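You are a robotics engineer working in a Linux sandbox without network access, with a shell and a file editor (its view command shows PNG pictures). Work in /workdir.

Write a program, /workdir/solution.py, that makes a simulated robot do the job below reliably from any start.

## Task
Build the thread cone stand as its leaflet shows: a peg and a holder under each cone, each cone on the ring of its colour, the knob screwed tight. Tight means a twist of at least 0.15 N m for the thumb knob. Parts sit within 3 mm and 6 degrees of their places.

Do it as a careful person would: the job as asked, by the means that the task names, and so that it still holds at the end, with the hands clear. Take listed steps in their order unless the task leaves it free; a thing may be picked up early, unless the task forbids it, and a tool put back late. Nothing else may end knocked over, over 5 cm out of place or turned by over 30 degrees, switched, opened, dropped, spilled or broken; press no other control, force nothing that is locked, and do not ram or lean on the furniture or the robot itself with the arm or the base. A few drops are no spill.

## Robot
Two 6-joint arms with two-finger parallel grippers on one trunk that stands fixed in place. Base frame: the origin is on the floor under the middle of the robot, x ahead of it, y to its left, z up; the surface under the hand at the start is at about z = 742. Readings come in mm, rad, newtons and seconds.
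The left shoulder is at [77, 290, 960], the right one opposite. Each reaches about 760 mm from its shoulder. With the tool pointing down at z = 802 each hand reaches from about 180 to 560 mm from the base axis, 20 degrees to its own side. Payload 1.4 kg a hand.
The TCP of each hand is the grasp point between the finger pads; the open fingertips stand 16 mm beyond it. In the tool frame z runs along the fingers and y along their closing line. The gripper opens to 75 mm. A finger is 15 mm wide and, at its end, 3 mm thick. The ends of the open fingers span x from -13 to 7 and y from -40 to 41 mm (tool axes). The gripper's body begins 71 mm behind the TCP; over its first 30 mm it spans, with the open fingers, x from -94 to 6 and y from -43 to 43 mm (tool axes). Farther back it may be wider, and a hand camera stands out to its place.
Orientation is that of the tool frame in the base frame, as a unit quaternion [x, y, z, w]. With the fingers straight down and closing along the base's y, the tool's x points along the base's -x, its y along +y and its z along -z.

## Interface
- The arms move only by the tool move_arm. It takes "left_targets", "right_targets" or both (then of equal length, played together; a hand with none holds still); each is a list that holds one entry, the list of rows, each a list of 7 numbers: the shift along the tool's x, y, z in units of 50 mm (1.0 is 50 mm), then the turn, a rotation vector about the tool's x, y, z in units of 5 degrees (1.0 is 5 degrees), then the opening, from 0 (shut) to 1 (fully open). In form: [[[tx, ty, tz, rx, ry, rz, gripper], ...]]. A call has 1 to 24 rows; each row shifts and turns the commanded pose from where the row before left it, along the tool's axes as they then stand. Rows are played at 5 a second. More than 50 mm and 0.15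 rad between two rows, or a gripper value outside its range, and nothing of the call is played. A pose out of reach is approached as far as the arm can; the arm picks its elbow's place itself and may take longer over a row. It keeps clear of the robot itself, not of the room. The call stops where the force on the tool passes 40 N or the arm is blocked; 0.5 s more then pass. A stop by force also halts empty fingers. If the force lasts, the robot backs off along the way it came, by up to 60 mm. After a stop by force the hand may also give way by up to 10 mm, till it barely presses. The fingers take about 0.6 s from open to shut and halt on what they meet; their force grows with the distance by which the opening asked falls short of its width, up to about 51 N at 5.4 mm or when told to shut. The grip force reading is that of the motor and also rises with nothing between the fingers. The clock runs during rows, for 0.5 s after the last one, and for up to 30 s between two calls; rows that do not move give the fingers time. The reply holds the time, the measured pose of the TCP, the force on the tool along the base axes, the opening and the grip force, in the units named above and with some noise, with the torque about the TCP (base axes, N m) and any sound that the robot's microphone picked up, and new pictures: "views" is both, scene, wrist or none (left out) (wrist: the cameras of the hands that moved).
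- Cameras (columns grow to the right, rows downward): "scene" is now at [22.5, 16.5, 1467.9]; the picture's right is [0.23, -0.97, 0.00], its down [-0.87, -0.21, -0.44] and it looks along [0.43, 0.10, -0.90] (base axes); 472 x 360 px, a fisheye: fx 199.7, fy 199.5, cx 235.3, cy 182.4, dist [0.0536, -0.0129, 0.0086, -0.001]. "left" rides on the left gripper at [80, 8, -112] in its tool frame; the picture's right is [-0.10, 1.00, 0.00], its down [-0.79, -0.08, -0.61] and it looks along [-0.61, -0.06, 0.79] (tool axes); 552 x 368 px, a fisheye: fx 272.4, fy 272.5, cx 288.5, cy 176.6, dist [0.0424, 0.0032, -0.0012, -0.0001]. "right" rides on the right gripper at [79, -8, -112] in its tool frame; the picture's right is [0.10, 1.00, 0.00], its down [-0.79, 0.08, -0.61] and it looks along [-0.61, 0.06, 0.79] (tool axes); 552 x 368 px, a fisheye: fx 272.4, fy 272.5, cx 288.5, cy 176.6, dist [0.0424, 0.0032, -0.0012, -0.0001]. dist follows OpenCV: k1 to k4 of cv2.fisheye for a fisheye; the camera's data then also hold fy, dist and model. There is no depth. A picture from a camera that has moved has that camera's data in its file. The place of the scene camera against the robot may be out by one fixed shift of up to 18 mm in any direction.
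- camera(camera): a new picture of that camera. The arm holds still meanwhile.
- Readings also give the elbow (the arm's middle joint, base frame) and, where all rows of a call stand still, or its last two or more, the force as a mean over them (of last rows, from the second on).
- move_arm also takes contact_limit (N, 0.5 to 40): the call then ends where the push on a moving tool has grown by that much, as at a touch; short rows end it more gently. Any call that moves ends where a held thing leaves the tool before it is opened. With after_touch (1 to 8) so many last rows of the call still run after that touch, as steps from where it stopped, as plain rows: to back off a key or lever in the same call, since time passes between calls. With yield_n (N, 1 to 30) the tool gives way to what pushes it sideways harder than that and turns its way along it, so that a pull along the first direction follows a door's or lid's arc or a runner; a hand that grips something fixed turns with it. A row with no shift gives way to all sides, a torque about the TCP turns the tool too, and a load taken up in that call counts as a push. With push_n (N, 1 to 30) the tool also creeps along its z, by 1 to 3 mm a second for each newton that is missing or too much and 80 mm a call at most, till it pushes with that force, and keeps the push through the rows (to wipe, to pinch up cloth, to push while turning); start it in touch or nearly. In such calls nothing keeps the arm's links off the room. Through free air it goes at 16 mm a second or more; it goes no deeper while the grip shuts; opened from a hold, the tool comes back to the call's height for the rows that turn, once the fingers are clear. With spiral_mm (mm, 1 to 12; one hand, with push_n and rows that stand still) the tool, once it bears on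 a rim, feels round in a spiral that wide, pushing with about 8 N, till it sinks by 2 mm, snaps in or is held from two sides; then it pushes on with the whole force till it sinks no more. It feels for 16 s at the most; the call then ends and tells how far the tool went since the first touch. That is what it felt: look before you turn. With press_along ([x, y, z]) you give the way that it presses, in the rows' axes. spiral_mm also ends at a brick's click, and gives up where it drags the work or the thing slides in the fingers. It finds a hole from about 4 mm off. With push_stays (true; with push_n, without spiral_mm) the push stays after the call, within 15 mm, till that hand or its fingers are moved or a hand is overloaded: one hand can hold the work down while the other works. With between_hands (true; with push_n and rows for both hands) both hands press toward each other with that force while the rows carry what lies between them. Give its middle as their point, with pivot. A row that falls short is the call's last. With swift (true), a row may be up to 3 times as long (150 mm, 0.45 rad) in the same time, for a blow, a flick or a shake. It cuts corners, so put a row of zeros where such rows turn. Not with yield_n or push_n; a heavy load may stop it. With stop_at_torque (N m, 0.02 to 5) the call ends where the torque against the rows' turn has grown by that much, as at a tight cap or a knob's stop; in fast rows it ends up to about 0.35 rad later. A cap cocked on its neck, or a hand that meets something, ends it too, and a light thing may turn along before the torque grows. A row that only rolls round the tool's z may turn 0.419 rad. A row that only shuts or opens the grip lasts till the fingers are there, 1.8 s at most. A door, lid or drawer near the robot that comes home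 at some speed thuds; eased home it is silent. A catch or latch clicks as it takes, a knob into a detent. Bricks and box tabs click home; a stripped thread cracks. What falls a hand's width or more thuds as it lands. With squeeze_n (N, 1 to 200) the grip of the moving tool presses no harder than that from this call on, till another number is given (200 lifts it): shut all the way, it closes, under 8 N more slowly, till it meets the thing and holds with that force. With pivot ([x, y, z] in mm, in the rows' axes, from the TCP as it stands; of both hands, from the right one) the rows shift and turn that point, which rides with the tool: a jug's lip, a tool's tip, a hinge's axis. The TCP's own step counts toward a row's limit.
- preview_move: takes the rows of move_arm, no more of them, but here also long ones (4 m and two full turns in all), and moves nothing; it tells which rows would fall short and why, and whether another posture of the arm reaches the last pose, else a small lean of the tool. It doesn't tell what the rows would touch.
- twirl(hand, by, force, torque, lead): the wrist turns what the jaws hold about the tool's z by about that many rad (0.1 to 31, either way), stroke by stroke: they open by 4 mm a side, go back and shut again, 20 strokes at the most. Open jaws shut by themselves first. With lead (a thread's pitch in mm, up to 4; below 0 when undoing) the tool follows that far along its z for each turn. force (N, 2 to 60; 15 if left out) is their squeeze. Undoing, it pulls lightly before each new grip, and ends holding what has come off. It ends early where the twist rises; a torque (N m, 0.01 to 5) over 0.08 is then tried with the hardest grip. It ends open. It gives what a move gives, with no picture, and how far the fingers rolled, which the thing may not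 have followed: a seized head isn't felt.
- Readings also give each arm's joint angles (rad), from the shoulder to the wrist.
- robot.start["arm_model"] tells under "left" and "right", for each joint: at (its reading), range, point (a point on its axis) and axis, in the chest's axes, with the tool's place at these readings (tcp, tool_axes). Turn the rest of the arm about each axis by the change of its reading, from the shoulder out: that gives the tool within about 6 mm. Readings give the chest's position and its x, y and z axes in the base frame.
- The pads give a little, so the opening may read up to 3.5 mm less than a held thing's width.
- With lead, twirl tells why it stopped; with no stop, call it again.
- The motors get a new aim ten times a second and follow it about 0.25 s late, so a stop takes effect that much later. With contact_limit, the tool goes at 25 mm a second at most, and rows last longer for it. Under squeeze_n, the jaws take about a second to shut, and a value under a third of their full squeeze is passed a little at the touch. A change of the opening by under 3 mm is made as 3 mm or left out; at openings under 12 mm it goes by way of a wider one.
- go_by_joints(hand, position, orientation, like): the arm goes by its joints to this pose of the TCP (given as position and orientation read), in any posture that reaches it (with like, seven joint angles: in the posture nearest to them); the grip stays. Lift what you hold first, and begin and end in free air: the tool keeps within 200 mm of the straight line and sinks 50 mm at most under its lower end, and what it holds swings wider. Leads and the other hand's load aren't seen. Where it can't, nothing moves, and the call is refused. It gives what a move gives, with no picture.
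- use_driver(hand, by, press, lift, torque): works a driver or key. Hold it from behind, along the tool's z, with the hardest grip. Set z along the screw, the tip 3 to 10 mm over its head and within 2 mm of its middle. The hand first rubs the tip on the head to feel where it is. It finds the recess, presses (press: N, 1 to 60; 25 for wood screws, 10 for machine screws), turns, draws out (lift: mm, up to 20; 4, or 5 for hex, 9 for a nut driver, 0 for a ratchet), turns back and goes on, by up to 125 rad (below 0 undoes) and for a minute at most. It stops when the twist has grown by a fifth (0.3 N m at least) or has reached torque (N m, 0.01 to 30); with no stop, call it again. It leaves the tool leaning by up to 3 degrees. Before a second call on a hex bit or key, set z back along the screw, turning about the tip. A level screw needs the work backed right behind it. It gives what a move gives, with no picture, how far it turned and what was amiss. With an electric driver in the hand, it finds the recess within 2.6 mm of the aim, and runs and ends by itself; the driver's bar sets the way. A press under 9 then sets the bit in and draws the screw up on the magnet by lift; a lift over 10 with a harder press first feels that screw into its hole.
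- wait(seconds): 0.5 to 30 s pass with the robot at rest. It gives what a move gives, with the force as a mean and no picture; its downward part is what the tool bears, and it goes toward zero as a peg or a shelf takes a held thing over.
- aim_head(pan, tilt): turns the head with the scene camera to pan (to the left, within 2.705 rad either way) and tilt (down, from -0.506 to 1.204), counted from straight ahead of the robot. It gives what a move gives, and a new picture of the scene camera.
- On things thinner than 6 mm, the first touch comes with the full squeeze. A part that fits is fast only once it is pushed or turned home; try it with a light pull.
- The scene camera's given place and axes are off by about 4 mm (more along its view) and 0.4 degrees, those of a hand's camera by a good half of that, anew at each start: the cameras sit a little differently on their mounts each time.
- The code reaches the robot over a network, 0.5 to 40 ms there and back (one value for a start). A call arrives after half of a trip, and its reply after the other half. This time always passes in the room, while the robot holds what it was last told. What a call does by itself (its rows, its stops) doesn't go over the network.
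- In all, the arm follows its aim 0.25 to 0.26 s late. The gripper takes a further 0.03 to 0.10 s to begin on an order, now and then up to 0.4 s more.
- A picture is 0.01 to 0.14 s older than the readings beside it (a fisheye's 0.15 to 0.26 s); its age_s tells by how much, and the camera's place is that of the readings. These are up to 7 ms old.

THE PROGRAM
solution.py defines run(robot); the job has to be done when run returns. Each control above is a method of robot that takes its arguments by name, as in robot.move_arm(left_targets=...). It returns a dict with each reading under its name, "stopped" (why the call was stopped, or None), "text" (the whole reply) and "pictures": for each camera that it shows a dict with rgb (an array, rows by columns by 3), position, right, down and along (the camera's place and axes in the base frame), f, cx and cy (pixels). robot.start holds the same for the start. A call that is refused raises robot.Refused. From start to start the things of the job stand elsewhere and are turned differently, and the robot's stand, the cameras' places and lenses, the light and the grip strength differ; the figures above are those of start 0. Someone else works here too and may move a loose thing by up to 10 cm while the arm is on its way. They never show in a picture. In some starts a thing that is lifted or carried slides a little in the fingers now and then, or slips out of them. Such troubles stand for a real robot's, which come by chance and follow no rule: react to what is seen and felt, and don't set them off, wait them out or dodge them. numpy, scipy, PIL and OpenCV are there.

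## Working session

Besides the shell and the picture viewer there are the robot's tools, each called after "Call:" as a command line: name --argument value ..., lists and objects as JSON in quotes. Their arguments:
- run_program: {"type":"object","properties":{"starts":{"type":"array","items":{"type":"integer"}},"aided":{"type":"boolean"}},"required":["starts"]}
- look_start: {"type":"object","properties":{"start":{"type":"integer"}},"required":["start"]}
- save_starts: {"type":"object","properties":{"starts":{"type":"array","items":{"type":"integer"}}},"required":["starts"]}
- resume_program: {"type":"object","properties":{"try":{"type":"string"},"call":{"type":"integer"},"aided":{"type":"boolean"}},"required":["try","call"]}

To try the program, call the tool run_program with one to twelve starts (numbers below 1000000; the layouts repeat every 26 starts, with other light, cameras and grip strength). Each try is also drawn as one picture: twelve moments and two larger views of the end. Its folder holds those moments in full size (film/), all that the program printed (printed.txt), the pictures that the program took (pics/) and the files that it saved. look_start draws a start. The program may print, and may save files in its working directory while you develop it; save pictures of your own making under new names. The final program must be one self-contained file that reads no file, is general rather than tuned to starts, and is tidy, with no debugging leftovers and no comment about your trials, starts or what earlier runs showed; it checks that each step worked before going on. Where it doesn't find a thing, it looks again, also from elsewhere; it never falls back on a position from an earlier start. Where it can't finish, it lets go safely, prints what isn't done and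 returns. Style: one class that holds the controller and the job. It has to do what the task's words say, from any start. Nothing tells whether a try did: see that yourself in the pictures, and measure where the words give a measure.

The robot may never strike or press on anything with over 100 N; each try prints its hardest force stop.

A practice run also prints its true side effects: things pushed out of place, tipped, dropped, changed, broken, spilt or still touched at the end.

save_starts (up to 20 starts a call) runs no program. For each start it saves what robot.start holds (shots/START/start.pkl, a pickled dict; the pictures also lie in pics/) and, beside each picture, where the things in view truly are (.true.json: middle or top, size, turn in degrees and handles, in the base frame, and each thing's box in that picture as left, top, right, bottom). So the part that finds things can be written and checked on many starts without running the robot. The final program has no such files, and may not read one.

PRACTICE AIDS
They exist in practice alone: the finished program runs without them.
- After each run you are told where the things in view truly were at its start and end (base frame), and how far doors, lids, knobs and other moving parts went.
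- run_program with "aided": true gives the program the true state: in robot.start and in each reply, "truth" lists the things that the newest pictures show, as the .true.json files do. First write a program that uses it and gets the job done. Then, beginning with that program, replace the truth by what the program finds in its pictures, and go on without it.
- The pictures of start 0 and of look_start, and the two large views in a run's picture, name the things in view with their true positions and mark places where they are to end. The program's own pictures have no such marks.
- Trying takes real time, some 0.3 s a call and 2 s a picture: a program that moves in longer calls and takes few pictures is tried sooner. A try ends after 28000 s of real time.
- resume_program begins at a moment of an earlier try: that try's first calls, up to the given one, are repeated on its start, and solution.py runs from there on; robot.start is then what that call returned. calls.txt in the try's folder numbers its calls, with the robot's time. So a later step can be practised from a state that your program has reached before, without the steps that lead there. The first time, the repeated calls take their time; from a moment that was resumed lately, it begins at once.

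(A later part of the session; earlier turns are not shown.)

View /workdir/runs/057_start235/film.png

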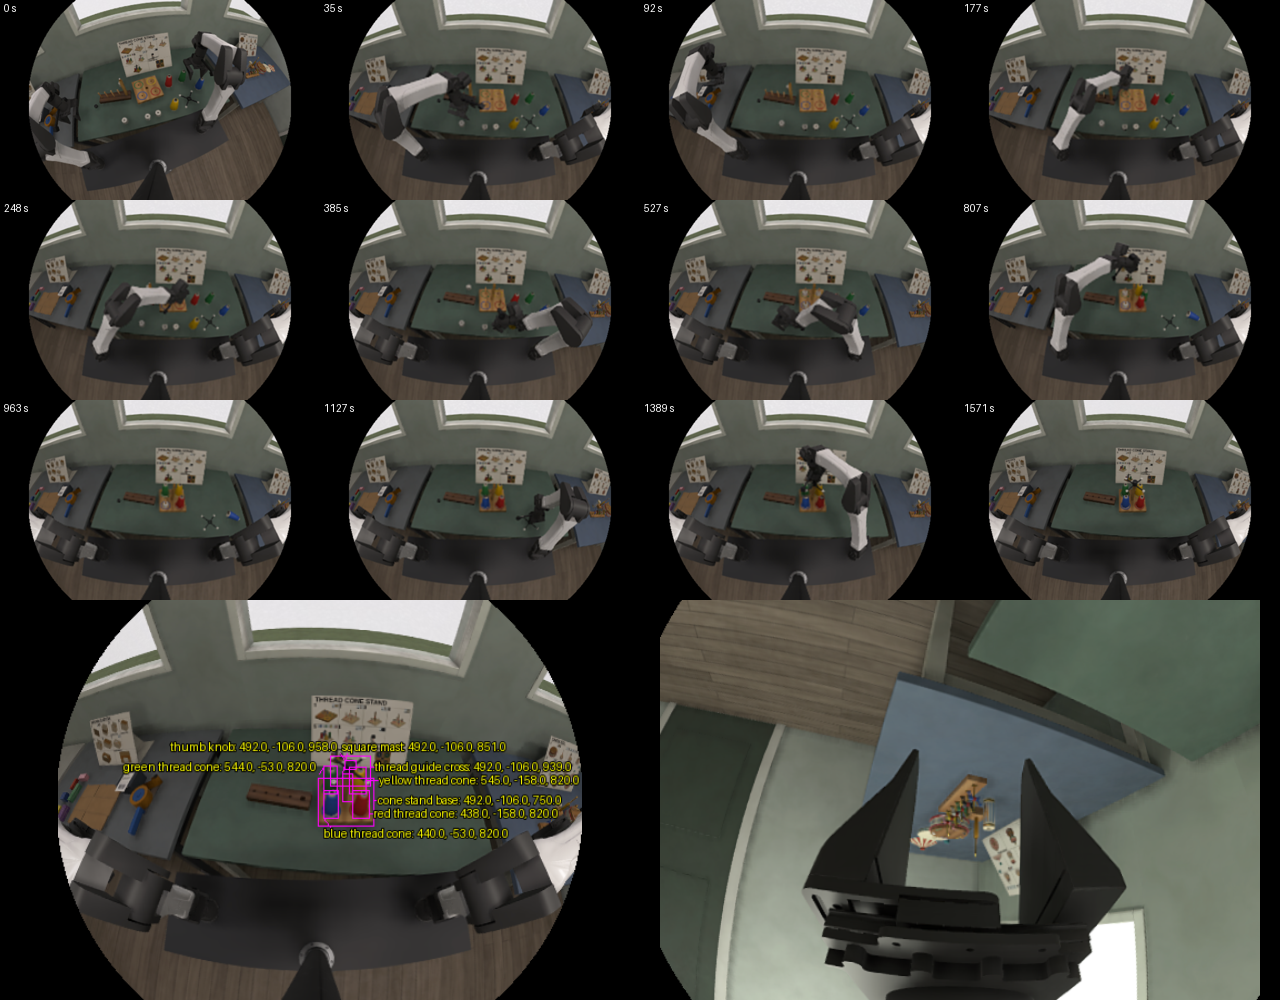

